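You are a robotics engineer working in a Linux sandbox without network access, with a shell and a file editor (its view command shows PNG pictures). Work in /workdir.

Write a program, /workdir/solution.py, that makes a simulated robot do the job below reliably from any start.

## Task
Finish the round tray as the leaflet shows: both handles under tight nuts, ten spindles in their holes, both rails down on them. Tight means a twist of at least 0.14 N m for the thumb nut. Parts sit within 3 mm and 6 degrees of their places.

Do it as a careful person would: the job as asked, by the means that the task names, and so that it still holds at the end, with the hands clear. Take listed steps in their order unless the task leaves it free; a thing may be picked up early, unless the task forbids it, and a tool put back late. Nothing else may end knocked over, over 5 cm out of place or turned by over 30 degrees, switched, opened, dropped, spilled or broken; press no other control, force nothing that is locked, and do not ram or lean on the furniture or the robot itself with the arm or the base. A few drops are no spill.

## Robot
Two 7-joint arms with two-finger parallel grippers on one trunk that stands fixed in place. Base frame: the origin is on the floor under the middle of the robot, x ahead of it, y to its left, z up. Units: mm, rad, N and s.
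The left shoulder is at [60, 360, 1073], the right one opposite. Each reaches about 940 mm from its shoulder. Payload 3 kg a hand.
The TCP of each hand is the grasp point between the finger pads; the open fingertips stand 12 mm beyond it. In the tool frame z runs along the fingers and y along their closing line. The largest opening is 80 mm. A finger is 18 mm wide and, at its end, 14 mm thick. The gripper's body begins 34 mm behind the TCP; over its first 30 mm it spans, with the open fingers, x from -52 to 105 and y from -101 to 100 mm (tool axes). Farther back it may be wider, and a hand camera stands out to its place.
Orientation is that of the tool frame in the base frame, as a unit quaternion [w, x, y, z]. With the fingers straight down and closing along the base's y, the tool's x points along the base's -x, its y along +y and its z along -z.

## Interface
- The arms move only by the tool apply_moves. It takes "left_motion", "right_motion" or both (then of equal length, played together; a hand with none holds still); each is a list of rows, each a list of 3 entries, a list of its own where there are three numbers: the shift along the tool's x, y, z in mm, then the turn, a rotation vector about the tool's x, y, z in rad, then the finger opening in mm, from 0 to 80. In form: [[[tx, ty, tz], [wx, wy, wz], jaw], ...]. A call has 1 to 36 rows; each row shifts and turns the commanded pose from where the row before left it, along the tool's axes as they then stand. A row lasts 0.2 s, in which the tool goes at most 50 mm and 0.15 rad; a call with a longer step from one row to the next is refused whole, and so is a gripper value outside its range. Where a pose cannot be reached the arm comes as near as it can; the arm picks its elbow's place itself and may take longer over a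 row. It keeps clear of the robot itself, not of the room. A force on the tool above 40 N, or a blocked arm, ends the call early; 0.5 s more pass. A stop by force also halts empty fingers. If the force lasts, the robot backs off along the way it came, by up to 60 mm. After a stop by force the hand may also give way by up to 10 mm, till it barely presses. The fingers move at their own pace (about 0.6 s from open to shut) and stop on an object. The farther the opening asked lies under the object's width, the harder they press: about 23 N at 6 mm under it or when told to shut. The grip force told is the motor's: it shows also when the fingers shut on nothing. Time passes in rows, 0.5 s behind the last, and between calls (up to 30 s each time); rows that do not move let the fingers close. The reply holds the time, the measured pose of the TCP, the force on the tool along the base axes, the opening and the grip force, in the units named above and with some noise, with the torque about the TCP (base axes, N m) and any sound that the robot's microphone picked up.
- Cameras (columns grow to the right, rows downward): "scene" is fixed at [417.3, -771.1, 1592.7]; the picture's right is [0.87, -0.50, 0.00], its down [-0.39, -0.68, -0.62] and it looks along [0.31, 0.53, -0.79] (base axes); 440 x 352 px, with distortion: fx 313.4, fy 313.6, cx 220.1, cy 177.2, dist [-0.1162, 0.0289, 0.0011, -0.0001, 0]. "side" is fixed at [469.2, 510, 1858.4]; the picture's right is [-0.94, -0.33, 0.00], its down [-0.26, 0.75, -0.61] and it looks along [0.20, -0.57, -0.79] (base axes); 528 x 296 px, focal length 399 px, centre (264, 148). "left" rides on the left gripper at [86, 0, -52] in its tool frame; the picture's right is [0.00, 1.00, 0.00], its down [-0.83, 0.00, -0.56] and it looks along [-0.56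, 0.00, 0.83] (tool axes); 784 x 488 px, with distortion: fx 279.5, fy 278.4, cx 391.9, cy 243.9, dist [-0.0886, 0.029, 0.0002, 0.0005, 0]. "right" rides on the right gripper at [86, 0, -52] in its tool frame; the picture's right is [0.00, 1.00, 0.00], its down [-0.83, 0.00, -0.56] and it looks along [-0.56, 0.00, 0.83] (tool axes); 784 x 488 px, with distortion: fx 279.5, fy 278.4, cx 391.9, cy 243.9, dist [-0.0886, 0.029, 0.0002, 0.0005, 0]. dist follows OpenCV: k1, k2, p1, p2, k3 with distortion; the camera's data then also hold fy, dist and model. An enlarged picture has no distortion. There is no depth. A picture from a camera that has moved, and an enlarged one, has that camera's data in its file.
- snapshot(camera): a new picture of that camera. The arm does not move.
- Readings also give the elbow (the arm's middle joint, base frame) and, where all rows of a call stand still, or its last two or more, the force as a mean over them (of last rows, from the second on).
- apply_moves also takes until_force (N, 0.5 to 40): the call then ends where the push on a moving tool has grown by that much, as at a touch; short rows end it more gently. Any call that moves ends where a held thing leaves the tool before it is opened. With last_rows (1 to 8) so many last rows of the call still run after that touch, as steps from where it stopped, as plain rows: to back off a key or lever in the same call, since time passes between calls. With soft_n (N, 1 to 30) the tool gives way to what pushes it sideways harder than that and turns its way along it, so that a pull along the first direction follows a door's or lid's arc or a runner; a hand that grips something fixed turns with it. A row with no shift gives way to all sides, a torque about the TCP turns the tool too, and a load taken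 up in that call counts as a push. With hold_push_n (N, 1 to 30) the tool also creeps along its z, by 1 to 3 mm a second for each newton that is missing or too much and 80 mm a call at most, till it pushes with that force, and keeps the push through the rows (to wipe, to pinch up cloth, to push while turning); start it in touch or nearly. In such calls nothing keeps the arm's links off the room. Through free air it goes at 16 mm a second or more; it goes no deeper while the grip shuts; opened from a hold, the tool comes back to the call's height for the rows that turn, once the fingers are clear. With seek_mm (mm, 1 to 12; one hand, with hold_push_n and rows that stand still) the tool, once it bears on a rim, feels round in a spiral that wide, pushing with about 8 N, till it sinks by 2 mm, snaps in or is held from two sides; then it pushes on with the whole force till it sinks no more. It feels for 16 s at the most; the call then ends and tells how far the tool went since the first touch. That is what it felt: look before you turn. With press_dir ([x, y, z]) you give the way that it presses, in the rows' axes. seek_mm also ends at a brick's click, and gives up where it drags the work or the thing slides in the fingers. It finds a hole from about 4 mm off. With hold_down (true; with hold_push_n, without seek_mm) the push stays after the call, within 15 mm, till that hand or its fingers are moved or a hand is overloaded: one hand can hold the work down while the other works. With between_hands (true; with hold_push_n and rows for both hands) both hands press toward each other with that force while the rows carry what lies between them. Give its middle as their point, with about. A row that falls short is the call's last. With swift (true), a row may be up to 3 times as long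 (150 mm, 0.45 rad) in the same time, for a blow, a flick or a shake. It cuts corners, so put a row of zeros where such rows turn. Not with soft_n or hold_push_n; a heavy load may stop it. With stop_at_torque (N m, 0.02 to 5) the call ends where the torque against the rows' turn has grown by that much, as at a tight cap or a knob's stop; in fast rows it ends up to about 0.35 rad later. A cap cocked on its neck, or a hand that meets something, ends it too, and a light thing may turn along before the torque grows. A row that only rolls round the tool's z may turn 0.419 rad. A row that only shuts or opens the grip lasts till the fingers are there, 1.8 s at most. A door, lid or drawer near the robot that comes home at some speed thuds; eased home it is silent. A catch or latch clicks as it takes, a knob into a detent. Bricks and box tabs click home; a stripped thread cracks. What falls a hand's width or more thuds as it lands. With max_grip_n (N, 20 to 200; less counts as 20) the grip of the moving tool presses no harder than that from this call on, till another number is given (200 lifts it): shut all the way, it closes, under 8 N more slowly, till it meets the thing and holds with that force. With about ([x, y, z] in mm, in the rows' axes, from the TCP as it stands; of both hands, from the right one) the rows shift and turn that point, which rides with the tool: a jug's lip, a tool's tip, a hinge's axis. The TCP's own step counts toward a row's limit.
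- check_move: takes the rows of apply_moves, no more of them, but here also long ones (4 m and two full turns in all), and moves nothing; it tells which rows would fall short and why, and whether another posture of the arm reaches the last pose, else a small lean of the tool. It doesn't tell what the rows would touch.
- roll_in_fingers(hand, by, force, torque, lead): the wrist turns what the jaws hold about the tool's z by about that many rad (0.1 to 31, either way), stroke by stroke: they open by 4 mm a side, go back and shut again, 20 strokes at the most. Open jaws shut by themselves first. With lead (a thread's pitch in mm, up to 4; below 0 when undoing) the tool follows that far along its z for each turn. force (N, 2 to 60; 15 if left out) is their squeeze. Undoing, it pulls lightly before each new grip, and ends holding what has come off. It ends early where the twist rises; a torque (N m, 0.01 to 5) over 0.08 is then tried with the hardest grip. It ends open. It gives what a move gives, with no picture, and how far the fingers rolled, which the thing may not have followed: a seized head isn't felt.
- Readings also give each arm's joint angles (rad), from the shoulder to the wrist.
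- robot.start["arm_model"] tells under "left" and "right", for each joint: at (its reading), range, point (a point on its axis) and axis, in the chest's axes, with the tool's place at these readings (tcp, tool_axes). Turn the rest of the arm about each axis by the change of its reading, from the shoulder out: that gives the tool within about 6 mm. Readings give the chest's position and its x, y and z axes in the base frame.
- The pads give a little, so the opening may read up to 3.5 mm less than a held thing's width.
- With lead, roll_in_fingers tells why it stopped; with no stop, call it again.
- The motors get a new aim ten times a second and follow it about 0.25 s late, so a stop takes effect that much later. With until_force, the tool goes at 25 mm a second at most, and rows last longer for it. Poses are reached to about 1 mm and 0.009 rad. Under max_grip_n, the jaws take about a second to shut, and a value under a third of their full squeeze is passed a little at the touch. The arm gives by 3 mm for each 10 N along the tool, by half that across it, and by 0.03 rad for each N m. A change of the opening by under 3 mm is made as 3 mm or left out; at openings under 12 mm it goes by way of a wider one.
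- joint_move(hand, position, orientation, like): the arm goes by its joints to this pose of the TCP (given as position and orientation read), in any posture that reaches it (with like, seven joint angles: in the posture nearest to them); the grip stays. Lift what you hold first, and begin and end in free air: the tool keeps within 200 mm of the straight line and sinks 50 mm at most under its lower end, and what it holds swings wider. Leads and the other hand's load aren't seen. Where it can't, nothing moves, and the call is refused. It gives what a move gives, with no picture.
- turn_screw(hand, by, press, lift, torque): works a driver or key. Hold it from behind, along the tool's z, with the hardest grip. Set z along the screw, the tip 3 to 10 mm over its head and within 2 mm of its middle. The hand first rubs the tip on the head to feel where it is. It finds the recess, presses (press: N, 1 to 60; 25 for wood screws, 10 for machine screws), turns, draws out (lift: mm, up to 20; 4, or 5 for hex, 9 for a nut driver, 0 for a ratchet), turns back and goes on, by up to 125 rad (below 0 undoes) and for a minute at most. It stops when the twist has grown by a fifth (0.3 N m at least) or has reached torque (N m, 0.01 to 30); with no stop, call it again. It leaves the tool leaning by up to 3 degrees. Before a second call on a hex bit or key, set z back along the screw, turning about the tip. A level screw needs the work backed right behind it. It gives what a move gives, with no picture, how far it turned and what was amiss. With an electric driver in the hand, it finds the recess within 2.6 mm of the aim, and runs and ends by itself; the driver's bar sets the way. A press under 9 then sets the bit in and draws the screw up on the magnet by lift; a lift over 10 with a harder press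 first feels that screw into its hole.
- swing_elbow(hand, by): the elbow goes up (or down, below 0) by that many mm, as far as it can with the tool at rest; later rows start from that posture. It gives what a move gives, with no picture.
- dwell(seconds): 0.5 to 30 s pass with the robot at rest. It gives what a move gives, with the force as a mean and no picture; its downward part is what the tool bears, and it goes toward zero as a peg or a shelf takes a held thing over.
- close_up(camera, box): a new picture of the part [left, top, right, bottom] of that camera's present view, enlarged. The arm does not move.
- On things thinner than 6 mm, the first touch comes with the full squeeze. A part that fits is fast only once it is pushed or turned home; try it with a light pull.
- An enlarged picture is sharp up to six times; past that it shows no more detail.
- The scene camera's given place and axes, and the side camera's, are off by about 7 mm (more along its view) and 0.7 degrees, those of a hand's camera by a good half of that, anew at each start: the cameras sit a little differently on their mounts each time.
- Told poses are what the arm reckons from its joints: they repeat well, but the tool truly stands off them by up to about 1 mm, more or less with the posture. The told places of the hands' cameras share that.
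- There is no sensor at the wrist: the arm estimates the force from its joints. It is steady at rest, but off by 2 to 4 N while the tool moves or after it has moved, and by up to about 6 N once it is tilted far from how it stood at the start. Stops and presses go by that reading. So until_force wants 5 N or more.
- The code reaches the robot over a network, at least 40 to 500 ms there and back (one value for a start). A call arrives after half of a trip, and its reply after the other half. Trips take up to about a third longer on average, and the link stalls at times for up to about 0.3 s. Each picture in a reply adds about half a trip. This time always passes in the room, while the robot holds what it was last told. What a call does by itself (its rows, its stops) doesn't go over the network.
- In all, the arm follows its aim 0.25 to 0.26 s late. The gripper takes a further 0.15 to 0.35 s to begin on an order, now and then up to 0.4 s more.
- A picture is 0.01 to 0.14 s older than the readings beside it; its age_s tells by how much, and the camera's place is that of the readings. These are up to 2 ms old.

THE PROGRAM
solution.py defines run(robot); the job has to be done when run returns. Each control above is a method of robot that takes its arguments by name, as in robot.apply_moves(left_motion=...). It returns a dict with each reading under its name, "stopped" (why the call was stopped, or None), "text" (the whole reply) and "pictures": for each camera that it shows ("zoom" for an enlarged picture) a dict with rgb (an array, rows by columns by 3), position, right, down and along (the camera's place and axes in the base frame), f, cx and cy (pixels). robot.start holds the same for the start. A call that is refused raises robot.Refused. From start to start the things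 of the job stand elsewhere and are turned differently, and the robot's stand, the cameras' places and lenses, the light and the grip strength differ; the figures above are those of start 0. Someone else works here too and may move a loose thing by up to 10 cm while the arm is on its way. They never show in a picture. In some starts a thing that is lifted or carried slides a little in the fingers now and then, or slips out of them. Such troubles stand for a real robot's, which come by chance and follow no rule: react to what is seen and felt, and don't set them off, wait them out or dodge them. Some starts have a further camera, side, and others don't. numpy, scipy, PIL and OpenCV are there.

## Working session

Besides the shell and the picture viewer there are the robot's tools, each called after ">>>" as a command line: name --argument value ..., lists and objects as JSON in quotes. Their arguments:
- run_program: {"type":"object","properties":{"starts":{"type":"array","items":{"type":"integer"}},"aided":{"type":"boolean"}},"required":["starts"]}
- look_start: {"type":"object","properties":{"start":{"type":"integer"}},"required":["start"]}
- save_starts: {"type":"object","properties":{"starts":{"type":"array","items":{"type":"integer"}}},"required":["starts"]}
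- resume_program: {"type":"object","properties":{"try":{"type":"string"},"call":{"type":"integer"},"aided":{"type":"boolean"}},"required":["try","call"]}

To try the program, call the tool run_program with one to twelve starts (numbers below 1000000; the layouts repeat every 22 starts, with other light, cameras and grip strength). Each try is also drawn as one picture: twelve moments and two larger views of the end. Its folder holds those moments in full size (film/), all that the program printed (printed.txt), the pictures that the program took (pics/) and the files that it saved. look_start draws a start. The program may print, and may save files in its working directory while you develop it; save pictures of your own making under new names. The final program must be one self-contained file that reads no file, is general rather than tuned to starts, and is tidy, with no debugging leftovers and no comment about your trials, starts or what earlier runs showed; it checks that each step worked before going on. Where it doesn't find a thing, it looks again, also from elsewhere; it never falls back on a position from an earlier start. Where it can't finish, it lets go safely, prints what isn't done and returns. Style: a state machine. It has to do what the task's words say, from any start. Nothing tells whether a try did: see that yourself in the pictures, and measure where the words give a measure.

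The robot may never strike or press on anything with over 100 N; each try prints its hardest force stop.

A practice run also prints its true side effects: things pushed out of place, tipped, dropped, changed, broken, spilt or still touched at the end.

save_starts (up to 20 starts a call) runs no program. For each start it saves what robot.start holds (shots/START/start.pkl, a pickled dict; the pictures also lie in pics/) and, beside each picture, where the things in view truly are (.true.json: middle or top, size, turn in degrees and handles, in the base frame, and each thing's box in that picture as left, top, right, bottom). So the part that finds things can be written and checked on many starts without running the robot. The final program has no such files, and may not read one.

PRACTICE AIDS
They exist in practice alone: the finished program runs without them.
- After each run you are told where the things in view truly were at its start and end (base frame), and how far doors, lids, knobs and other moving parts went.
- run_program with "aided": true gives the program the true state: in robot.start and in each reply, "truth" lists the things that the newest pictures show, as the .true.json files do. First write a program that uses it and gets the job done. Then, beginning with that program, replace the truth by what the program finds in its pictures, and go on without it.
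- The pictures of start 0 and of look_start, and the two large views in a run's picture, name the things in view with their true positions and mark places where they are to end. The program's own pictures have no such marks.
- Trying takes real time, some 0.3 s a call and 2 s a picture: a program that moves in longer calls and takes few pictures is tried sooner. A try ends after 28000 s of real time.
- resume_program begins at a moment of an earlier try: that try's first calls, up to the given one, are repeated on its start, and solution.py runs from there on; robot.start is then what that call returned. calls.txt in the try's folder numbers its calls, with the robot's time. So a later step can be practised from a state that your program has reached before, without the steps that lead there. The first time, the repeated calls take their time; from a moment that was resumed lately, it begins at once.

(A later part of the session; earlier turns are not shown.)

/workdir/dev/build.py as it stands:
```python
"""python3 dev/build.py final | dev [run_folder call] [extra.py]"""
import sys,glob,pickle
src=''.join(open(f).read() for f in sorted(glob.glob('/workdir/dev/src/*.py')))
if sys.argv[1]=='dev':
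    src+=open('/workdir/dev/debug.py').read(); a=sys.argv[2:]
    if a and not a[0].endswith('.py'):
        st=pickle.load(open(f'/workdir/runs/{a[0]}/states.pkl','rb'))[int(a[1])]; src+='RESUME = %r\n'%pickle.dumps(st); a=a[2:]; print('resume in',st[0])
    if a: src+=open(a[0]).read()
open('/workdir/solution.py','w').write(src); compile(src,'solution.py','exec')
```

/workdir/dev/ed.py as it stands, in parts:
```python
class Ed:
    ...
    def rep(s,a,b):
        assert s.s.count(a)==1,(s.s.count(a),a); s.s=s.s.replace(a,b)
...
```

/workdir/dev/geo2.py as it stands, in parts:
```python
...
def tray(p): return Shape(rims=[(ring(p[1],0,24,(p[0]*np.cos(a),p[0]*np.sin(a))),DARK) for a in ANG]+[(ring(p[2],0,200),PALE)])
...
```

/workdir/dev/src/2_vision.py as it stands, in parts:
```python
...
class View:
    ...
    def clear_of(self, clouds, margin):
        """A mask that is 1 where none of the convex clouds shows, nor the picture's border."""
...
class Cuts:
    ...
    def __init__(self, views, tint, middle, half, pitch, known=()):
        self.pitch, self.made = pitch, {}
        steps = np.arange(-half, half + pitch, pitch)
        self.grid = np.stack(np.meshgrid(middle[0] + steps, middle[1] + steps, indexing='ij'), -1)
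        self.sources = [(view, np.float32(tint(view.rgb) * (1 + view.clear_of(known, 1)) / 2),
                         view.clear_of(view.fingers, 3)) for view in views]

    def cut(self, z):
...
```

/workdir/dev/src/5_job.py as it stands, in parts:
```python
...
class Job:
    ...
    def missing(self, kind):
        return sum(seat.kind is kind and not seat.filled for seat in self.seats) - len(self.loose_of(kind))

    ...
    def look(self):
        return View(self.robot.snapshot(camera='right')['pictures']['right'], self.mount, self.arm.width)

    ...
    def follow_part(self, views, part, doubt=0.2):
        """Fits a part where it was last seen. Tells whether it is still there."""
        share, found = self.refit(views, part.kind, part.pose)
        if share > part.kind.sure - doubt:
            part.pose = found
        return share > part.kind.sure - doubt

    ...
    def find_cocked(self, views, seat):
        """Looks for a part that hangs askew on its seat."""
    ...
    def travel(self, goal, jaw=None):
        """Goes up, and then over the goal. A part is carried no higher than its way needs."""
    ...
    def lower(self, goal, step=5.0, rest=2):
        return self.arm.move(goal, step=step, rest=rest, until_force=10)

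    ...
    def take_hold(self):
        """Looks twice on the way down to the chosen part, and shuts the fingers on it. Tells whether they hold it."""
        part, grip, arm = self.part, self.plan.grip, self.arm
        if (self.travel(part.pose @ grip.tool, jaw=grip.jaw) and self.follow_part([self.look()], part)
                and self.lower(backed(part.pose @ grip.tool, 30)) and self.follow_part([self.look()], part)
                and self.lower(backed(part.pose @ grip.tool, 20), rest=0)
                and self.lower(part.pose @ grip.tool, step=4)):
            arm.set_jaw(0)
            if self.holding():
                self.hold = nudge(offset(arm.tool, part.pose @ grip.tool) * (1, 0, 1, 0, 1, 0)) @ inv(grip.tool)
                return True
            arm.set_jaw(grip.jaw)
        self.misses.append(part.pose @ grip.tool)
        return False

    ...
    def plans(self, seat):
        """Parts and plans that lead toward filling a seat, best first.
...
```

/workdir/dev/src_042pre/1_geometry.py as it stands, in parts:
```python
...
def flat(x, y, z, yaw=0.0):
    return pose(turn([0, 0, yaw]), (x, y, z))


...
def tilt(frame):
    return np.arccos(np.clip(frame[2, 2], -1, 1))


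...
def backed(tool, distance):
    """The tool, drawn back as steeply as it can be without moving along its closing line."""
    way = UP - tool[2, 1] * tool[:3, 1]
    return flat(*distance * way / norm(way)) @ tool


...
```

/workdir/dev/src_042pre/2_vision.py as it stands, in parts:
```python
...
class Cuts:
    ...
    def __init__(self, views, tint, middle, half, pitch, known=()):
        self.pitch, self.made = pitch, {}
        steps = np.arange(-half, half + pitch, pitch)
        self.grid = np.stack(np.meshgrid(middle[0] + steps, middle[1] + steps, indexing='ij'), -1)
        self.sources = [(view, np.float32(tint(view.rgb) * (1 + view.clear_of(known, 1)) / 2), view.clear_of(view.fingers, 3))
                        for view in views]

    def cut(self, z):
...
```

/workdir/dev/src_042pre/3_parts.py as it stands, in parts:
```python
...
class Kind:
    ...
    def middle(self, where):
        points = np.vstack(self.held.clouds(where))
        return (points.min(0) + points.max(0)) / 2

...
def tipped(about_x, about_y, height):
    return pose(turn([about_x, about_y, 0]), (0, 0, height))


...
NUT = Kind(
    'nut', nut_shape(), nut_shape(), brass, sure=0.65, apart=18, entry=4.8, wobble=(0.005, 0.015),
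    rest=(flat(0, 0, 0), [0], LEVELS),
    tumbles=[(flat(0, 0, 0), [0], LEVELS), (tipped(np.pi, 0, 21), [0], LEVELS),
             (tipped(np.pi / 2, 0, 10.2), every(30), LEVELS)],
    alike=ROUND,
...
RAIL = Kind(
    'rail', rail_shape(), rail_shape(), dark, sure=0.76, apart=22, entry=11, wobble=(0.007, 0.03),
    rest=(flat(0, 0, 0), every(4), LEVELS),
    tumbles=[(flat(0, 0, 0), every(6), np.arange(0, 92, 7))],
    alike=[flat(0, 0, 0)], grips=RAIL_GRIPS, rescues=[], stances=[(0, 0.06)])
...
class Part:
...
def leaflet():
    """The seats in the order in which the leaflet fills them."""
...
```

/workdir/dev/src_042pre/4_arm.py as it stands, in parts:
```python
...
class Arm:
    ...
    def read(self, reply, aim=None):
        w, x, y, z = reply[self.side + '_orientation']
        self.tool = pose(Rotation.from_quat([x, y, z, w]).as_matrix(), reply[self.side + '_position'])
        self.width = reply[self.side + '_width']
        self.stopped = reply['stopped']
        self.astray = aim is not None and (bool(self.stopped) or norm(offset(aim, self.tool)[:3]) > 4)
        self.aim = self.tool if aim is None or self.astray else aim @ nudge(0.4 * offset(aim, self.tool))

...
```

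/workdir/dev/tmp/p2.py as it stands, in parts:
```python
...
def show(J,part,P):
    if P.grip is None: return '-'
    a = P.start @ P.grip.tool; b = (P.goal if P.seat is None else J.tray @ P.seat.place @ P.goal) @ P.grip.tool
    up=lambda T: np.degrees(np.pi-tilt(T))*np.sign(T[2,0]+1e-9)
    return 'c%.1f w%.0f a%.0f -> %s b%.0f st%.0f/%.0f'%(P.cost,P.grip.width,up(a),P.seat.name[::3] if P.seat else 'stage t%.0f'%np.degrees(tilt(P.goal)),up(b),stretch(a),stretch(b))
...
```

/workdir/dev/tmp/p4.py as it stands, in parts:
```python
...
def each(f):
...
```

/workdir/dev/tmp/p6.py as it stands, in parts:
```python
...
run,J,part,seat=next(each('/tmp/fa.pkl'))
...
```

```bash
cd /workdir; sed -n 401,800p dev/src/5_job.py
```

```text
                               play=(4, 4, 4, 0.01, 0.01, 0.01))
        if share < 0.8:
            self.searches += 1
            return State.FIND_TRAY if self.searches < MOST_TRIES else State.LEAVE
        self.mount, self.tray, self.home, self.searches = views[0].mount, found, found, 0
        self.leads = [self.home[:3, 3] + (*station, 0) for station in STATIONS[:2]]
        return State.SEARCH

    def search(self):
        """Looks round each lead, and finds the parts there anew."""
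        while self.leads:
            views = self.look_round(self.leads.pop(0))
            middle = views[0].tool[:3, 3]
            aside = norm((middle - self.tray[:3, 3])[:2])
            if aside < 400 and not self.follow_tray(views) and not self.refind_tray():
                return State.LEAVE
            self.loose = [part for part in self.loose
                          if norm((part.at - middle)[:2]) > 240 or self.follow_part(views, part, 0.05)]
            if aside < 60 and self.seat is not None:
                self.review(views)
            for seat in self.seats if aside < 200 and self.seat is not None else ():
                if (seat is self.seat or seat.kind is RAIL) and not seat.filled and self.missing(seat.kind) > 0:
                    self.find_cocked(views, seat)
            for kind in KINDS:
                if self.missing(kind) > 0 and (kind is not NUT or self.seat is None):
                    self.find(views, kind, middle)
            for kind in KINDS[::-1] if self.seat is not None else ():
                if self.missing(kind) > 0:
                    self.find_fallen(views, kind, middle)
        self.note_boards()
        return State.CHOOSE

    def note_boards(self):
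        """The outlines of the spindles' holder and of the other board follow from the parts laid out on them."""
        spindles, nuts = ([part.at for part in parts] for parts in (self.racked(), self.loose_of(NUT)))
        if len(spindles) > 7 and not len(self.holder):
            self.holder = np.vstack([board_under(spindles, (25, 30), self.table + HOLDER),
                                     board_under(spindles + nuts, (30, 35), self.table + BOARD)])
        others = self.loose_of(RAIL) + self.loose_of(HANDLE)
        if len(others) > 2 and not len(self.board):
            points = np.vstack([cloud for part in others for cloud in part.kind.shape.clouds(part.pose)])
            self.board = board_under(points, (30, 13), self.table + BOARD)

    def choose(self):
        """Decides on the next step."""
        seat = self.seat = next((seat for seat in self.seats if not seat.done), None) or self.seat
        if self.leads:
            return State.SEARCH
        self.shift = self.tray_shift()
        if self.shift is not None:
            return State.SLIDE_TRAY
        if seat.done:
            return State.INSPECT
        if seat.tries >= MOST_TRIES:
            return State.LEAVE
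        if seat.filled:
            return State.RUN_DOWN
        if any(self.adopt(part, plan) for part, plan in self.plans(seat)):
            seat.tries += 1
            return State.PICK
        if self.searches >= len(STATIONS):
            if self.detour == len(DETOURS) or not all(seat.done for seat in self.seats[:4]):
                return State.LEAVE
            # What is missing or cannot be taken may lie under the tray.
            self.detour, self.searches = self.detour + 1, 0
            return State.CHOOSE
        self.leads.append(self.home[:3, 3] + (*STATIONS[self.searches], 0))
        self.searches += 1
        return State.SEARCH

    def plans(self, seat):
        """Parts and plans that lead toward filling a seat, best first.

        What else lies on the tray is cleared away. A part that blocks the seat comes next, then one that has fallen.
        If that cannot be seated as it lies, it is set down on the tray, from where it can."""
        kind, racked = seat.kind, self.racked() if seat.kind is SPINDLE else []
        for part in self.loose:
            if part.kind is not kind and self.on_tray(part) and len(self.board):
                yield part, self.planner(part).staging(self.board.mean(0) + np.array(SPOTS[:5]) * 1.3)
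        parts = [part for part in self.loose_of(kind) if part not in racked]
        blocking = [part for part in parts if norm((part.pose - self.tray @ seat.place)[:2, 3]) < 20]
        parts.sort(key=lambda part: (abs(part.pose[2, 2]) > 0.99, norm((part.at - SHOULDER)[:2])))
        for part in blocking or parts:
            planner = self.planner(part)
            yield part, planner.seating(kind.grips, self.tray, [seat])
            if kind is SPINDLE:
                for row in (self.seats[6:12], self.seats[12:]):
                    yield part, planner.seating(kind.rescues, self.tray, [hole for hole in row[:-1] if not hole.filled])
            yield part, planner.staging(carry(self.tray, SPOTS[::-1] if kind in (HANDLE, NUT) else SPOTS))
        for part, self.shift in self.from_holder(racked) if racked and not blocking else ():
            yield part, self.planner(part).seating(kind.grips, self.tray, [seat])

    def from_holder(self, racked):
        """The spindles of the holder, best first, each with the way that the holder is to be drawn by it.

        The holder is drawn within reach by the first of its spindles and pushed back by the last, both near its
        middle."""
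        if self.anchor is None:
            self.anchor = np.mean([part.at for part in racked], axis=0) - (35, 0, 0)
        racked.sort(key=lambda part: norm(part.at - self.anchor))
        shift = self.holder_shift(racked)
        farthest = sorted(racked[1:], key=lambda part: -norm((part.at - SHOULDER)[:2]))
        drawing = [] if shift is None else [(part, shift) for part in racked]
        return drawing + [(part, None) for part in farthest + racked[:1]]

    def holder_shift(self, racked):
        spare = min(SHOULDER[0] + np.sqrt(max(845 ** 2 - (part.at[1] - SHOULDER[1]) ** 2, 0)) - part.at[0]
                    for part in racked)
        if len(racked) == 1 and self.holder_slid[0] < -20:
            return np.array([min(-self.holder_slid[0], spare), -self.holder_slid[1], 0]) if spare > 5 else None
        way = min(12 - spare, self.anchor[0] - SHOULDER[0] - 560)
        return np.array([-way, 0, 0]) if spare < -8 and way > 12 else None

    def tray_shift(self):
        """The far seats are out of reach till the tray is drawn nearer; afterwards it goes back."""
        if self.slides >= 14 or not all(seat.done for seat in self.seats[:4]):
            return None
        if self.detour:
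            way = DETOURS[self.detour - 1] - self.tray_slid
            return way if norm(way) > 20 else None
        if all(seat.done for seat in self.seats if seat.place[0, 3] > 0):
            return -self.tray_slid if norm(self.tray_slid) > 20 else None
        excess = max(norm((carry(self.tray, (*hole, 0)) - SHOULDER)[:2]) for hole in HOLES) - 780
        return np.array([-excess - 16, 0, 0]) if excess > 0 else None

    def slide_tray(self):
        """Draws the tray by the handle whose pull turns it the straighter."""
        self.slides += 1
        handles = [part for part in self.seated() if part.kind is HANDLE]
        turning = np.sign(self.shift[0]) * (heading(self.tray) - heading(self.home) + 0.01)
        handles.sort(key=lambda part: -turning * part.at[1])
        before = self.tray[:3, 3]
        held = any(self.adopt(handle, self.planner(handle).holding()) for handle in handles) and self.take_hold()
        if held:
            self.tray = flat(*self.draw(1)) @ self.tray
            self.let_go()
            self.arm.move(raised(self.arm.aim, 30), step=8)
        if not self.refind_tray():
            return State.LEAVE
        if held:
            self.tray_slid += (self.tray[:3, 3] - before) * (1, 1, 0)
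        self.leads += [part.at for part in self.loose if norm((part.at - before)[:2]) < TRAY_RADIUS + 20][:1]
        return State.CHOOSE

    def pick(self):
        if self.seat.kind is NUT:
            self.seat.place[2, 3], self.seat.bias = NUT_SET_ON, None
        if not self.take_hold():
            return self.lose(self.part.at)
        return State.LIFT if self.shift is None else State.SLIDE_HOLDER

    def slide_holder(self):
        """Draws the holder by the spindle in hand, which is then lifted out of it."""
        way = self.draw(3.5)
        self.holder, self.holder_slid, self.anchor = self.holder + way, self.holder_slid + way, self.anchor + way
        for part in self.racked():
            part.pose = flat(*way) @ part.pose
        if len(self.racked()) > 1:
            self.leads.append(self.anchor + (35, 0, 0))
        return State.LIFT

    def lift(self):
        """Lifts the part, after drawing it out from under the tray's rim if it lies there."""
        self.loose.remove(self.part)
        points = np.vstack(self.part.kind.held.clouds(self.part.pose)) - self.tray[:3, 3]
        covered = TRAY_RADIUS + 8 - norm(points[points[:, 2] < -15, :2], axis=1).min(initial=np.inf)
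        if covered > 0:
            outward = points.mean(0) * (1, 1, 0)
            self.arm.move(flat(*covered * outward / norm(outward) + 2 * UP) @ self.arm.aim, step=3, until_force=10)
        if not (self.arm.move(raised(self.arm.aim, 15), step=3) and self.holding()):
            return self.lose(self.part.at)
        return State.SET_DOWN if self.plan.seat is None else State.PLACE

    def set_down(self):
        """Sets the held part down on a free spot, from where it is taken anew."""
        goal, cleared = self.plan.goal @ inv(self.hold), self.on_tray(self.part)
        if not (self.travel(goal) and self.holding()):
            return self.lose(self.arm.tool[:3, 3])
        if self.lower(raised(goal, 5)):
            self.arm.move(raised(goal, -3), step=0.5, until_force=5)
        self.let_go()
        self.arm.move(backed(self.arm.aim, 25), step=5)
        self.leads += [self.plan.goal[:3, 3]] + ([self.tray[:3, 3]] if cleared and self.part.kind is RAIL else [])
        self.detour = self.searches = 0
        return State.CHOOSE

    def seat_pose(self, height=0.0):
        """Where the tool is when the held part stands so high over its seat."""
        return raised(self.tray @ self.seat.place @ self.plan.goal @ inv(self.hold), height)

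    def place(self):
        """Brings the held part over its seat, sets it in and lets go."""
        for _ in range(4):
            if not (self.travel(self.seat_pose()) and self.holding()):
                break
            views = self.look_at_hold()
            self.follow_hold(views, self.part.kind.held)
            if not self.follow_tray(views[:1], 4.0):
                if not self.refind_tray():
                    return State.LEAVE
            elif self.insert():
                self.let_go()
                return State.CHECK
            if not self.holding():
                break
        return State.LEAVE if self.holding() else self.lose(self.arm.tool[:3, 3])

    def insert(self):
        """Aims anew and lowers the part, a little aside if it has caught before. Tells whether it is down.

        It must be felt to bear on its seat, as a spindle that falls the last millimetre may bounce out. Only a rail is
        let go just over its seat: pressed, it can make the spindles spring away."""
        arm, kind = self.arm, self.seat.kind
        for aside in ((0, 0), (0, 0), (1.2, 0), (-1.2, 0), (0, 1), (0, -1)):
            if not (self.lower(self.seat_pose(kind.entry + 12), rest=3) and self.holding()):
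                return False
            views = self.look_at_hold()
            # A camera that hangs low sees the tray's top edge on, so that the look from above has to do.
            low = arm.tool[2, 0] < -0.4
            if not (self.follow_hold(views, kind.held) and (self.follow_tray(views[:1], 2.0) or low)):
                return False
            if kind is SPINDLE:
                self.follow_hole(views[0])
            beside = flat(*carry(flat(0, 0, 0, yaw_and_lean(arm.aim)[0]), (*aside, 0)))
            free = (self.lower(beside @ self.seat_pose(kind.entry + 3), step=4)
                    and arm.move(beside @ self.seat_pose(2), step=1.2, until_force=5 if kind is RAIL else 7))
            if free and kind is RAIL:
                arm.move(beside @ self.seat_pose(RAIL_GAP), step=0.6, rest=1, until_force=5)
            elif free:
                arm.move(raised(arm.aim, -7), step=0.4, until_force=5)
            touching = bool(arm.stopped) or kind is RAIL
            if not (self.holding() and self.follow_hold(self.look_at_hold(), kind.shape)):
                return False
            left = (arm.tool - self.seat_pose())[2, 3]
            if left < 2.2 and touching:
                return True
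            arm.move(raised(arm.tool, kind.entry + 3 - left), step=2)
            if kind is NUT and abs(left - kind.entry) < 3:
                # How high it has caught tells better than its size how far it is from the camera.
                sight = self.hold[:3, 3] - CAMERA[:3, 3]
                self.hold = flat(*sight * (left - kind.entry) / sight[2]) @ self.hold
        return False

    def check(self):
        seat = self.seat
        self.arm.move(raised(self.arm.aim, 20), step=5)
        self.arm.move(raised(self.arm.aim, 25), step=15, rest=3)
        seat.filled = True
        views = [self.look()]
        if not (self.follow_tray(views) and self.sits(views, seat)):
            seat.filled = self.refind_tray() and self.sits(self.look_round(self.tray[:3, 3]), seat)
        if not seat.filled:
            return self.lose(self.tray[:3, 3])
        if seat in self.seats[12:] and not self.seats[11].done:
            # A spindle that could only be raised in a hole of the later row goes on from there.
            seat.filled = False
            self.loose.append(Part(SPINDLE, self.tray @ seat.place))
        seat.done, seat.tries, self.searches, self.detour = seat.filled and seat.kind is not NUT, 0, 0, 0
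        return State.CHOOSE

    def over_nut(self, height, roll):
        return tool_at(carry(self.tray, (*self.seat.place[:2, 3], height)), heading(self.tray) + roll)

    def measure_nut(self):
        """Looks at the nut from over it, and notes how high it stands. Tells whether it was seen."""
        seat, arm = self.seat, self.arm
        over = self.over_nut(62, STROKE)
        if norm((arm.tool - over)[:2, 3]) > 10:
            self.travel(over, jaw=NUT_JAW)
        elif arm.tool[2, 3] < over[2, 3] - 20:
            arm.move(raised(arm.aim, 22), step=8)
        if not arm.move(over, step=10, jaw=NUT_JAW, rest=3, until_force=10):
            return False
        views = [self.look()]
        if not self.follow_tray(views):
            return False
        views.append(self.look_closer(views[0], carry(self.tray @ seat.place, (0, 0, 10)), 25))
        share, found = self.refit(views, NUT, self.tray @ seat.place, (0.3, 0.3, 4, 0, 0, 0))
        if share < NUT.sure - 0.13:
            return False
        height = found[2, 3] - self.tray[2, 3]
        seat.bias = height - NUT_SET_ON if seat.bias is None else seat.bias
        seat.place[2, 3] = height - seat.bias
        return True

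    def straddle_nut(self):
        """Sets the open fingers round the nut, at the start of a stroke. Tells whether the tray is as expected."""
        goal = self.over_nut(max(self.seat.place[2, 3] + 17, 21), STROKE)
        return self.arm.move(goal, step=5, jaw=27, rest=2, until_force=10) and self.follow_tray([self.look()])

    def run_down(self):
        """Spins the nut till it is nearly home, in strokes short enough to miss the handle's bow."""
        seat = self.seat
        seat.tries += 1
        if not self.measure_nut():
            if not self.refind_tray():
                return State.LEAVE
            seat.filled = self.sits(self.look_round(self.tray[:3, 3]), seat)
            return State.CHOOSE
        strokes = int((seat.place[2, 3] - NUT_DOWN - 0.45) / FALL)
        if strokes < 3:
            return State.TIGHTEN
        roll = np.array([0, 0, 0, 0, 0, STROKE / 2])
        stroke, jaws = [0 * roll, *[roll] * 4, 0 * roll, *[-roll] * 4], [0] * 5 + [27] * 5
        for count in map(len, np.array_split(range(strokes), -(-strokes // 3))):
            if not (self.straddle_nut() and self.arm.play(stroke * count, jaws * count)):
                break
            seat.place[2, 3] -= count * FALL
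        return State.CHOOSE

    def tighten(self):
        """Turns the nut home till its twist is felt, and then on with a firm grip."""
        seat, arm = self.seat, self.arm
        for _ in range(7):
            if not self.straddle_nut():
                return State.CHOOSE
            arm.read(self.robot.roll_in_fingers(hand='right', by=2 * STROKE, lead=PITCH, torque=NUT_TWIST))
            arm.jaw, seat.place[2, 3] = NUT_JAW, max(seat.place[2, 3] - FALL, NUT_DOWN)
            if 'torque' in (arm.stopped or ''):
                break
        wrung = self.wring() and self.wring()
        seat.done = wrung and self.measure_nut() and bool(seat.place[2, 3] < NUT_DOWN + 0.8)
        return State.CHOOSE

    def wring(self):
        """Turns the nut in short steps till the fingers slide over it or the tray begins to turn along."""
        arm = self.arm
        held = self.straddle_nut() and arm.set_jaw(0, max_grip_n=30) and abs(arm.width - NUT_WIDTH) < 2
        before = heading(self.tray)
        for _ in range(4 if held else 0):
            if not (arm.play([np.array([0, 0, 0, 0, 0, 0.22])], [0]) and self.follow_tray([self.look()], 4.0)
                    and abs(heading(self.tray) - before) < 0.04):
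                break
        arm.set_jaw(NUT_JAW, max_grip_n=200)
        return bool(held)

    def inspect(self):
        """Looks at the finished tray from all sides, and takes up again whatever is not in its seat."""
        self.inspections += 1
        views = self.look_round(self.tray[:3, 3])
        if not self.follow_tray(views) and self.refind_tray():
            views = self.look_round(self.tray[:3, 3])
        self.review(views)
        if all(seat.done for seat in self.seats) or self.inspections > 2:
            for seat in self.seats[:6]:
                seat.done = self.sits(views, seat)
            return State.LEAVE
        self.leads.append(self.tray[:3, 3])
        return State.CHOOSE

    def leave(self):
        """Sets down what is still held, takes the hand clear and tells what is left to do."""
        if self.hold is not None:
            self.travel(self.part.pose @ inv(self.hold))
            self.arm.move(self.part.pose @ inv(self.hold), step=3, until_force=7)
            self.let_go()
        if self.tray is not None:
            self.travel(tool_at(SHOULDER + (440, 0, -50), 0))
        undone = [seat.name for seat in self.seats if not seat.done]
        print('Not done: ' + ', '.join(undone) + '.' if undone else 'The tray is finished.')


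def run(robot):
    Job(robot).run()
```

```bash
cd /workdir/dev; cp -r src src_042pre; cat > /tmp/e4.py <<'EOF'
exec(open('/workdir/dev/ed.py').read())
with Ed('src/5_job.py') as e:
    e.rep("""            for seat in self.seats if aside < 200 and self.seat is not None else ():
                if (seat is self.seat or seat.kind is RAIL) and not seat.filled and self.missing(seat.kind) > 0:
                    self.find_cocked(views, seat)
""", """            for seat in self.seats if aside < 200 and self.seat is not None else ():
                if seat.kind is RAIL and not seat.filled and self.missing(RAIL) > 0:
                    self.find_cocked(views, seat)
""")
    e.rep("""        part, grip, arm = self.part, self.plan.grip, self.arm
        if (self.travel(part.pose @ grip.tool, jaw=grip.jaw) and self.follow_part([self.look()], part)
                and self.lower(backed(part.pose @ grip.tool, 30)) and self.follow_part([self.look()], part)
                and self.lower(backed(part.pose @ grip.tool, 20), rest=0) and self.lower(part.pose @ grip.tool, step=4)):
""", """        part, grip, arm = self.part, self.plan.grip, self.arm
        if (self.travel(part.pose @ grip.tool, jaw=grip.jaw) and self.follow_part([self.look()], part)
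                and self.lower(backed(part.pose @ grip.tool, 30)) and self.follow_part([self.look()], part)
                and self.lower(backed(part.pose @ grip.tool, 20), rest=0)
                and self.lower(part.pose @ grip.tool, step=4)):
""")
with Ed('src/2_vision.py') as e:
    e.rep("""        self.sources = [(view, np.float32(tint(view.rgb) * (1 + view.clear_of(known, 1)) / 2), view.clear_of(view.fingers, 3))
                        for view in views]
""", """        self.sources = [(view, np.float32(tint(view.rgb) * (1 + view.clear_of(known, 1)) / 2),
                         view.clear_of(view.fingers, 3)) for view in views]
""")
EOF
python3 /tmp/e4.py; cd ..; python3 dev/build.py final; python3 dev/lint.py; cat dev/tmp/p6.py; cat /tmp/x6.py; cat dev/debug.py
```

```text
unused {'run'}
unknown attrs set()
attrs never read {'__init__', 'check', 'tighten', '__post_init__', 'search', 'slide_tray', 'inspect', 'run_down', 'pick', 'slide_holder', 'choose', 'placed', 'park_left', 'find_tray', 'calibrate', 'set_down', 'lift'}
long lines []
import sys; sys.argv=[sys.argv[0],'/tmp/fa.pkl']
exec(open('/workdir/dev/tmp/p4.py').read())
run,J,part,seat=next(each('/tmp/fa.pkl'))
T0=J.tray
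for name,kind,k0,dx in (('far1',SPINDLE,6,-110),('far5',SPINDLE,10,-110),('near1',SPINDLE,12,0),('near3',SPINDLE,14,0),('near5',SPINDLE,16,0),('nut1',NUT,2,0),('nut3',NUT,4,-110),('nut4',NUT,5,-110),('h1',HANDLE,0,0),('h2',HANDLE,1,0)):
    J.seats=leaflet(); J.tray=flat(dx,0,0)@T0
    for s in J.seats[:k0]: s.filled=s.done=True
    seat=J.seats[k0]
    for x in (-100,-50,-25,0,25,50):
        rest={SPINDLE:tipped(0,np.pi/2,8),NUT:flat(-10,0,0)@tipped(0,np.pi/2,10.2),HANDLE:flat(-15,0,0,np.pi/2)@tipped(1.75,0,10.9)}[kind]
        part=Part(kind,J.tray@flat(x,0,0,np.pi)@rest); J.loose=[part]; pl=J.planner(part)
        P=pl.seating(kind.grips,J.tray,[seat])
        if P.grip is None and kind is SPINDLE: P=pl.seating(kind.rescues,J.tray,[s for s in J.seats if s.kind is kind and not s.filled])
        if P.grip is None: P=pl.staging(carry(J.tray,SPOTS[::-1] if kind in (HANDLE, NUT) else SPOTS))
        print(name,x,part.pose[:3,2].round(1),show(J,part,P),P.seat.name if P.seat else (P.goal-J.tray)[:2,3].round() if P.grip else '',flush=True)
PH = dict(rng=None, todo=None, skip=set())
def truth_line(job):
    out = []
    for t in _n['truth'] or []:
        if t['name'] in ('bow handle', 'curved rail', 'spindle', 'thumb nut') and 'centre' in t:
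            c = np.array(t['centre'])
            if all(norm(c - p.kind.middle(p.pose)) > 5 for p in job.loose + job.seated()): out.append('%s%s%s' % (t['name'].split()[-1][0], c.round(), np.round(t.get('size', 0))))
    return ' '.join(out)
_place = Job.place
def place(self):
    if self.seat.name not in PH['todo']: return _place(self)
    PH['todo'].remove(self.seat.name)
    rng = PH['rng']; arm = self.arm; mv = arm.move; calls = []
    arm.move = lambda *goals, **k: (calls.append(goals), True)[1]
    self.travel(self.seat_pose()); del arm.move
    up, path = calls[0][0], calls[-1]; f = rng.uniform(-0.6, 1.0); jaw = self.plan.grip.jaw + 10
    if f < 0 or len(calls) < 2: mv(raised(arm.aim, max((up - arm.aim)[2, 3], 10) * (1 + min(f, 0) / 0.62)), step=18); at = arm.tool[:3, 3]; arm.set_jaw(jaw)
    else:
        k = max(int(f * 0.8 * len(path)), 1); mv(up, step=18); mv(*path[:k]); mv(*path[k:k + 3], jaw=jaw, rest=1); at = arm.tool[:3, 3]
    say('DROP', self.seat.name, '%.2f' % f, at.round())
    return self.lose(at)
Job.place = place
_review = Job.review
def review(self, views):
    _review(self, views)
    for s in self.seats:
        if s.name in PH['skip']: s.done = True
Job.review = review
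_search = Job.search
def search(self):
    new = _search(self)
    if self.seat is not None: say('   unseen', truth_line(self))
    return new
Job.search = search
def HOOK(job, state):
    if state is State.CHOOSE and PH['rng'] is None:
        rng = PH['rng'] = np.random.default_rng(int(abs(job.mount[0]) * 1e6) + 1); N = [s.name for s in job.seats]
        PH['todo'] = [rng.choice(N[:2]), rng.choice(N[2:4]), rng.choice(N[4:6]), *rng.choice(N[6:11], 2, replace=False), *rng.choice(N[12:17], 2, replace=False)] + ([rng.choice([N[11], N[17]])] if rng.random() < 0.6 else [])
    if state is State.RUN_DOWN: job.seat.done = True; return State.CHOOSE
    if state is State.LEAVE and job.seat is not None and not job.seat.done and job.inspections == 0 and job.hold is None and len(PH['skip']) < 3:
        say('GIVEUP', job.seat.name); job.seat.done = True; PH['skip'].add(job.seat.name); job.searches = 0; job.detour = None
        return State.CHOOSE
    return state


# ======== dev only
import pickle, time, traceback, sys
np.set_printoptions(precision=2, suppress=True, linewidth=250)
_log = open('debug.txt', 'w'); _n = dict(calls=0, clock=0, pics=0, truth=None, t0=time.process_time())
def say(*a): print(*a, file=_log, flush=True)
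def six(T): o = offset(np.eye(4), T); return np.r_[o[:3], np.degrees(o[3:])]
class Spy:
    def __init__(s, r): s._r = r; s.start = r.start; s.Refused = r.Refused
    def __getattr__(s, name):
        f = getattr(s._r, name)
        def call(**kw):
            rep = f(**kw); _n['calls'] += 1
            if 'clock' in rep: _n['clock'] = rep['clock']
            if rep.get('truth'): _n['truth'] = rep['truth']
            if name in ('snapshot', 'close_up'): say(f"  #{_n['calls']} {name}")
            elif 'right_position' in rep:
                w, x, y, z = rep['right_orientation']; T = pose(Rotation.from_quat([x, y, z, w]).as_matrix(), rep['right_position']); yaw, lean = yaw_and_lean(T)
                extra = [l for l in rep['text'].split('\n') if l and not l.startswith(('left_', 'right_', 'chest', 'clock', 'right joints', 'left joints', 'stopped in'))]
                say(f"  #{_n['calls']} t{rep['clock']:.0f} {name[:5]} n{len(kw.get('right_motion', []))}", T[:3, 3].round(1), 'y%.2f' % yaw, lean, 'f', np.array(rep['right_ft_force']), 'w', rep['right_width'], ('g%.0f' % rep['right_grip_force']) if rep['right_grip_force'] > 5 else '', ('STOP ' + rep['stopped'][:150]) if rep['stopped'] else '', extra or '')
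            return rep
        return call
_fit = fit
def fit(views, shape, guess, spread, reach=3.0, hiders=(), about=None, play=None):
    T, sh = _fit(views, shape, guess, spread, reach, hiders, about, play)
    name = next((k.name + ('-held' if about is not None else '') for k in KINDS if shape is k.shape or shape is k.held), 'tray')
    if name == 'tray' and not np.any(spread): say(f'       marks {sh:.2f}')
    elif sys._getframe(2).f_code.co_name != 'find' and sys._getframe(1).f_code.co_name not in ('fit_fallen', '<listcomp>', 'find_cocked') and sys._getframe(3).f_code.co_name != 'review':
        say(f'     fit {name} v{len(views)} r{reach} {sh:.2f}', T[:3, 3].round(1), 'd', np.r_[(T - guess)[:3, 3], np.degrees(Rotation.from_matrix(T[:3, :3] @ guess[:3, :3].T).as_rotvec())].round(1))
    return T, sh
def _pack(job):
    def enc(v):
        if isinstance(v, Part): return ('P', v.kind.name, v.pose, job.loose.index(v) if v in job.loose else -1)
        if isinstance(v, Plan): return ('L', v.cost, vars(v.grip), v.start, None if v.seat is None else job.seats.index(v.seat), v.goal)
        if isinstance(v, Seat): return ('S', job.seats.index(v))
        return v
    d = {k: enc(v) for k, v in vars(job).items() if k not in ('robot', 'arm', 'seats', 'loose')}
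    return d, [{k: v for k, v in vars(s).items() if k != 'kind'} for s in job.seats], [{**vars(p), 'kind': p.kind.name} for p in job.loose], job.arm.jaw
def _unpack(job, packed):
    d, seats, loose, jaw = packed; K = {k.name: k for k in KINDS}
    for s, v in zip(job.seats, seats): vars(s).update(v)
    job.loose = [Part(**{**p, 'kind': K[p['kind']]}) for p in loose]; job.arm.jaw = jaw
    for k, v in d.items():
        if isinstance(v, tuple) and v and isinstance(v[0], str) and v[0] == 'L': v = Plan(v[1], Grip(**v[2]), v[3], None if v[4] is None else job.seats[v[4]], v[5])
        elif isinstance(v, tuple) and v and isinstance(v[0], str): v = job.seats[v[1]] if v[0] == 'S' else job.loose[v[3]] if v[3] >= 0 else Part(K[v[1]], v[2])
        setattr(job, k, v)
_ff = Job.fit_fallen if 'Spy' in globals() else None
def _fit_fallen(self, views, kind, guess):
    sh, T = _ff(self, views, kind, guess)
    if sh > kind.sure - 0.2: say(f"     fallen {kind.name} {'zoom' if views[0].focal[0] > 290 else 'wide'} {sh:.2f}", kind.middle(T).round(1), 'tilt %.0f' % np.degrees(tilt(T)))
    return sh, T
if _ff: Job.fit_fallen = _fit_fallen
RESUME = None
STOP_AFTER = None
def HOOK(job, state): return state
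def run(robot):
    job = Job(Spy(robot)); state = State.PARK_LEFT; states = {}
    if RESUME:
        name, packed, _n['calls'] = pickle.loads(RESUME); _unpack(job, packed); state = State[name]
    try:
        while state is not None:
            state = HOOK(job, state)
            if state is None: break
            states[_n['calls']] = (state.name, pickle.loads(pickle.dumps(_pack(job))), _n['calls']); pickle.dump(states, open('states.pkl', 'wb'))
            say(f"== {state.name} call {_n['calls']} t{_n['clock']:.0f} cpu{time.process_time() - _n['t0']:.0f}", job.seat.name if job.seat else '', f'try{job.seat.tries}' if job.seat else '')
            new = getattr(job, state.name.lower())()
            if state is State.LEAVE: break
            if state is State.SEARCH: say('   loose', ' '.join(f"{p.kind.name[0]}({p.at[0]:.0f},{p.at[1]:.0f},{p.at[2]:.0f}{'' if abs(p.pose[2,2])>.99 else ' t%.0f' % np.degrees(tilt(p.pose))})" for p in job.loose))
            if state is State.CHOOSE and new is State.PICK:
                P = job.plan; a = P.start @ P.grip.tool; b = (P.goal if P.seat is None else job.tray @ P.seat.place @ P.goal) @ P.grip.tool
                say('   plan', job.part.kind.name, 'cost %.1f w%.0f' % (P.cost, P.grip.width), a[:3, 3].round(), 'y%.2f' % yaw_and_lean(a)[0], yaw_and_lean(a)[1], '->', P.seat.name if P.seat else 'stage t%.0f' % np.degrees(tilt(P.goal)), b[:3, 3].round(), 'y%.2f' % yaw_and_lean(b)[0], yaw_and_lean(b)[1])
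            state = new
    except Exception:
        say(traceback.format_exc()); print(traceback.format_exc()[-600:])
```

```bash
cd /workdir; cat dev/tmp/p4.py; cat > dev/tmp/p7.py <<'EOF'
import sys; sys.argv=[sys.argv[0],'/tmp/fa.pkl']
exec(open('/workdir/dev/tmp/p4.py').read())
import time
run,J,part,seat=next(each('/tmp/fa.pkl'))
T0=J.tray
for name,k0,dx in (('nut1',2,0),('nut3',4,-110)):
    J.seats=leaflet(); J.tray=flat(dx,0,0)@T0
    for s in J.seats[:k0]: s.filled=s.done=True
    seat=J.seat=J.seats[k0]
    for where in [J.tray@flat(x,y,0) for x,y in ((-100,0),(0,0),(60,40))]+[flat(620,-20,J.table),flat(600,-80,J.table),flat(652,35,J.table+9),flat(700,-70,J.table)]:
        part=Part(NUT,where@tipped(np.pi,0,21)); J.loose=[part]
        out=[]
        for it in range(5):
            t=time.time()
            P=next((P for p,P in J.plans(seat) if P.grip is not None),None)
            if P is None: out.append('NONE'); break
            out.append(show(J,part,P)+' (%.0fs)'%(time.time()-t))
            if P.seat is not None: break
            g=P.goal; tl=tilt(g)
            # settles
            if tl<0.5: g=flat(*g[:2,3],J.tray[2,3])
            elif tl<2.3:
                m=NUT.middle(g); g=flat(*m[:2],J.tray[2,3],np.arctan2(g[1,2],g[0,2]))@flat(-10,0,0)@tipped(0,np.pi/2,10.2)
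            else: g=flat(*g[:2,3],J.tray[2,3])@tipped(np.pi,0,21)
            part.pose=g
        print(name,where[:3,3].round(),*out,sep='\n    ',flush=True)
EOF
timeout 550 python3 dev/tmp/p7.py
```

```text
__name__='x'
exec(open('/workdir/dev/tmp/p2.py').read())
seen=set()
def each(f):
  for run,c,kn,n,packed in pickle.load(open(f,'rb')):
    J=job_at(run,c); _unpack(J,packed)
    for s in J.seats: s.kind=[k for k in KINDS if k.name in s.name][0]
    new=J.loose[n:]; J.loose=J.loose[:n]
    J.seats=leaflet(); k0={'handle':0,'nut':2,'spindle':13,'rail':17}[kn]
    for s in J.seats[:k0]: s.filled=s.done=True
    J.shift=None
    for part in new:
        key=(run,tuple((part.at/12).round()))
        if key in seen: continue
        seen.add(key); J.loose.append(part)
        yield run,J,part,J.seats[k0]
        J.loose.remove(part)
if len(sys.argv)>2:
  for run,J,part,seat in each(sys.argv[1]):
    if not any(run[-2:]==a.split(',')[0] and abs(part.at[0]-float(a.split(',')[1]))<3 for a in sys.argv[2:]): continue
    pl=J.planner(part); print(run,part.at.round(1),'tilt',tilt_deg(part),'floor',pl.floor,'tray',J.tray[:3,3],'head',np.degrees(heading(part.pose)))
    near=pl.round_about(part.at,pl.floor)
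    for g in part.kind.rescues:
        for i,al in enumerate(part.kind.alike):
            T=part.pose@al@g.tool
            if abs(T[2,1])<0.05 and T[2,2]<-0.5:
                print(' gl%.2f al%d lean%4.0f yaw%.2f st%.0f strain%.1f low%.1f/%.1f crowd %.1f'%(np.pi-tilt(g.tool),i,np.degrees(np.pi-tilt(T))*np.sign(T[2,0]),yaw_and_lean(T)[0]-bearing(T[:3,3]),stretch(T),strain(T),lowest(T,g.jaw,FINGERS)-pl.floor,lowest(T,g.jaw)-pl.floor,crowding(T,g.jaw,near,carry(T,(0,0,10)))))
nut1
    [ 661. -266.  760.]
    c25.1 w19 a52 -> stage t101 b-28 st446/633 (1s)
    c7.3 w19 a53 -> stage t14 b-23 st449/523 (1s)
    c0.1 w19 a0 -> nre t b0 st528/600 (0s)
nut1
    [ 761. -270.  760.]
    c26.1 w19 a52 -> stage t101 b-28 st602/633 (1s)
    c7.3 w19 a53 -> stage t14 b-23 st449/523 (1s)
    c0.1 w19 a0 -> nre t b0 st528/600 (0s)
nut1
    [ 823. -233.  760.]
    c26.1 w19 a52 -> stage t101 b-28 st596/633 (1s)
    c7.3 w19 a53 -> stage t14 b-23 st449/523 (1s)
    c0.1 w19 a0 -> nre t b0 st528/600 (0s)
nut1
    [620. -20. 720.]
    NONE
nut1
    [600. -80. 720.]
    c38.6 w19 a-17 -> stage t177 b-14 st514/523 (2s)
    c25.1 w19 a52 -> stage t101 b-28 st446/633 (1s)
    c7.3 w19 a53 -> stage t14 b-23 st449/523 (1s)
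    c0.1 w19 a0 -> nre t b0 st528/600 (0s)
nut1
    [652.  35. 729.]
    NONE
nut1
    [700. -70. 720.]
    NONE
nut3
    [ 551. -266.  760.]
    c25.1 w19 a52 -> stage t101 b-28 st351/525 (1s)
    c7.3 w19 a53 -> stage t14 b-23 st357/416 (1s)
    c0.1 w19 a0 -> f fn b0 st421/604 (0s)
nut3
    [ 651. -270.  760.]
    c26.0 w19 a-26 -> stage t104 b50 st556/616 (1s)
    c7.3 w19 a53 -> stage t14 b-23 st357/416 (1s)
    c0.1 w19 a0 -> f fn b0 st421/604 (0s)
nut3
    [ 713. -233.  760.]
    c26.0 w19 a-26 -> stage t104 b50 st595/616 (1s)
    c7.3 w19 a53 -> stage t14 b-23 st357/416 (1s)
    c0.1 w19 a0 -> f fn b0 st421/604 (0s)
nut3
    [620. -20. 720.]
    NONE
nut3
    [600. -80. 720.]
    NONE
nut3
    [652.  35. 729.]
    NONE
nut3
    [700. -70. 720.]
    NONE
```

```bash
cd /workdir; cat > dev/tmp/p8.py <<'EOF'
import sys; sys.argv=[sys.argv[0],'/tmp/fa.pkl']
exec(open('/workdir/dev/tmp/p4.py').read())
import time
run,J,part,seat=next(each('/tmp/fa.pkl'))
T0=J.tray
print(run,T0[:3,3])
for z in np.unique(J.holder[:,2].round()):
    h=J.holder[abs(J.holder[:,2]-z)<1]; print(z,h.min(0),h.max(0))
J.seats=leaflet()
for s in J.seats[:2]: s.filled=s.done=True
seat=J.seat=J.seats[2]
for name,rest in (('upside',tipped(np.pi,0,21)),('lying x',tipped(0,np.pi/2,10.2)),('lying y',tipped(np.pi/2,0,10.2))):
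  print(name)
  for y in range(100,-140,-30):
    row=''
    for x in range(570,780,30):
        d=norm(J.holder[:,:2]-(x,y),axis=1); z=J.holder[d<4,2].max(initial=J.table)
        if norm(T0[:2,3]-(x,y))<150: z=T0[2,3]
        part=Part(NUT,flat(x,y,z)@rest); J.loose=[part]
        P=next((P for p,P in J.plans(seat) if P.grip is not None),None)
        row+='  %d:%s'%(z-J.table+.5,'--- ' if P is None else 'seat' if P.seat else 't%3d'%np.degrees(tilt(P.goal)))
    print(y,row,flush=True)
EOF
timeout 550 python3 dev/tmp/p8.py
```

```text
040_start29 [ 761.15 -270.24  759.74]
729.0 [507.4  -72.57 729.16] [787.5  150.08 729.16]
741.0 [565.83 -57.42 741.16] [782.33 134.5  741.16]
upside
100   21:t100  21:t100  21:t100  21:t100  21:t100  21:t100  21:t100
70   21:t100  21:t100  21:t100  21:t100  21:t100  21:t100  21:t100
40   21:t100  21:t100  21:t100  21:t100  21:t100  21:t100  21:t100
10   21:t100  21:t100  21:t100  21:t 95  21:t100  21:t100  21:t100
-20   21:t100  21:t100  21:t100  21:t100  21:t 95  21:t100  21:t100
-50   21:t100  21:t100  21:t100  21:t 95  21:t 95  21:t100  21:t100
-80   0:t176  0:t176  0:---   0:---   0:---   0:---   0:--- 
-110   0:t100  0:t100  0:t100  0:t100  0:t180  0:t177  0:--- 
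lying x
100   21:t 13  21:t 91  21:t 91  21:t 91  21:t 91  21:t 91  21:t 92
70   21:t 13  21:t 13  21:t 91  21:t 91  21:t 91  21:t 91  21:t 93
40   21:t 13  21:t 13  21:t 91  21:t 91  21:t 91  21:t 91  21:t 91
10   21:t 13  21:t 13  21:t 13  21:t 91  21:t 91  21:t 91  21:t 91
-20   21:t 13  21:t 13  21:t 13  21:t 91  21:t 91  21:t 91  21:t 91
-50   21:t 13  21:t 13  21:t 13  21:t 13  21:t 91  21:t 93  21:--- 
-80   0:---   0:---   0:---   0:---   0:---   0:---   0:--- 
-110   0:t 91  0:t 91  0:t 91  0:---   0:---   0:---   0:--- 
lying y
100   21:t  9  21:t  9  21:t  9  21:t  9  21:t  9  21:t  9  21:t  9
70   21:t  9  21:t  9  21:t  9  21:t  9  21:t  9  21:t  9  21:t  9
40   21:t  9  21:t  9  21:t  9  21:t  9  21:t  9  21:t  9  21:t  9
10   21:t  9  21:t  9  21:t  9  21:t  9  21:t 90  21:t 90  21:t 90
-20   21:t  9  21:t  9  21:t  9  21:t 90  21:t 90  21:t 90  21:t 91
-50   21:t  9  21:t  9  21:t 90  21:t 90  21:t 90  21:t 91  21:t 91
-80   0:t  9  0:t 91  0:t 91  0:t 91  0:t 91  0:t 91  0:t 93
-110   0:t 90  0:t 90  0:t 90  0:---   0:---   0:---   0:--- 
```

```bash
cd /workdir; python3 dev/build.py dev; python3 -c "import ast;ast.parse(open('solution.py').read())"; cat dev/st.sh dev/ev.sh
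```

```text
#!/bin/bash
# st.sh run : compact state sequence
grep '^==' /workdir/runs/$1/debug.txt | grep -v CHOOSE | awk '{n=$2; sub("SLIDE_","SL",n); sub("RUN_DOWN","RD",n); sub("TIGHTEN","TI",n); sub("SEARCH","SE",n); sub("CHECK","CK",n); sub("PLACE","PL",n); sub("PICK","PK",n); if(n=="LIFT") next; printf "%s%s ", n,$4}'; echo
#!/bin/bash
# events of a run: ev.sh RUN [from] [to]
awk -v a=${2:-0} -v b=${3:-99999} '/^== /{c=$4} {if(c>=a&&c<=b)print}' /workdir/runs/$1/debug.txt | grep -E "DROP|GIVEUP|plan |fallen .* zoom|unseen .|STOP|Trace|== (SET_DOWN|SLIDE|LEAVE|INSPECT|SEARCH)" | grep -vE "n1[78] .*as much as was asked" | sed -E 's/\. +/ /g; s/ +/ /g; s/STOP stopped in row [0-9]+ \(right hand\): /STOP /; s/ cpu[0-9]+//; s/the force on the tool changed by as much as was asked.*/touch/' | cut -c1-${4:-170}
```

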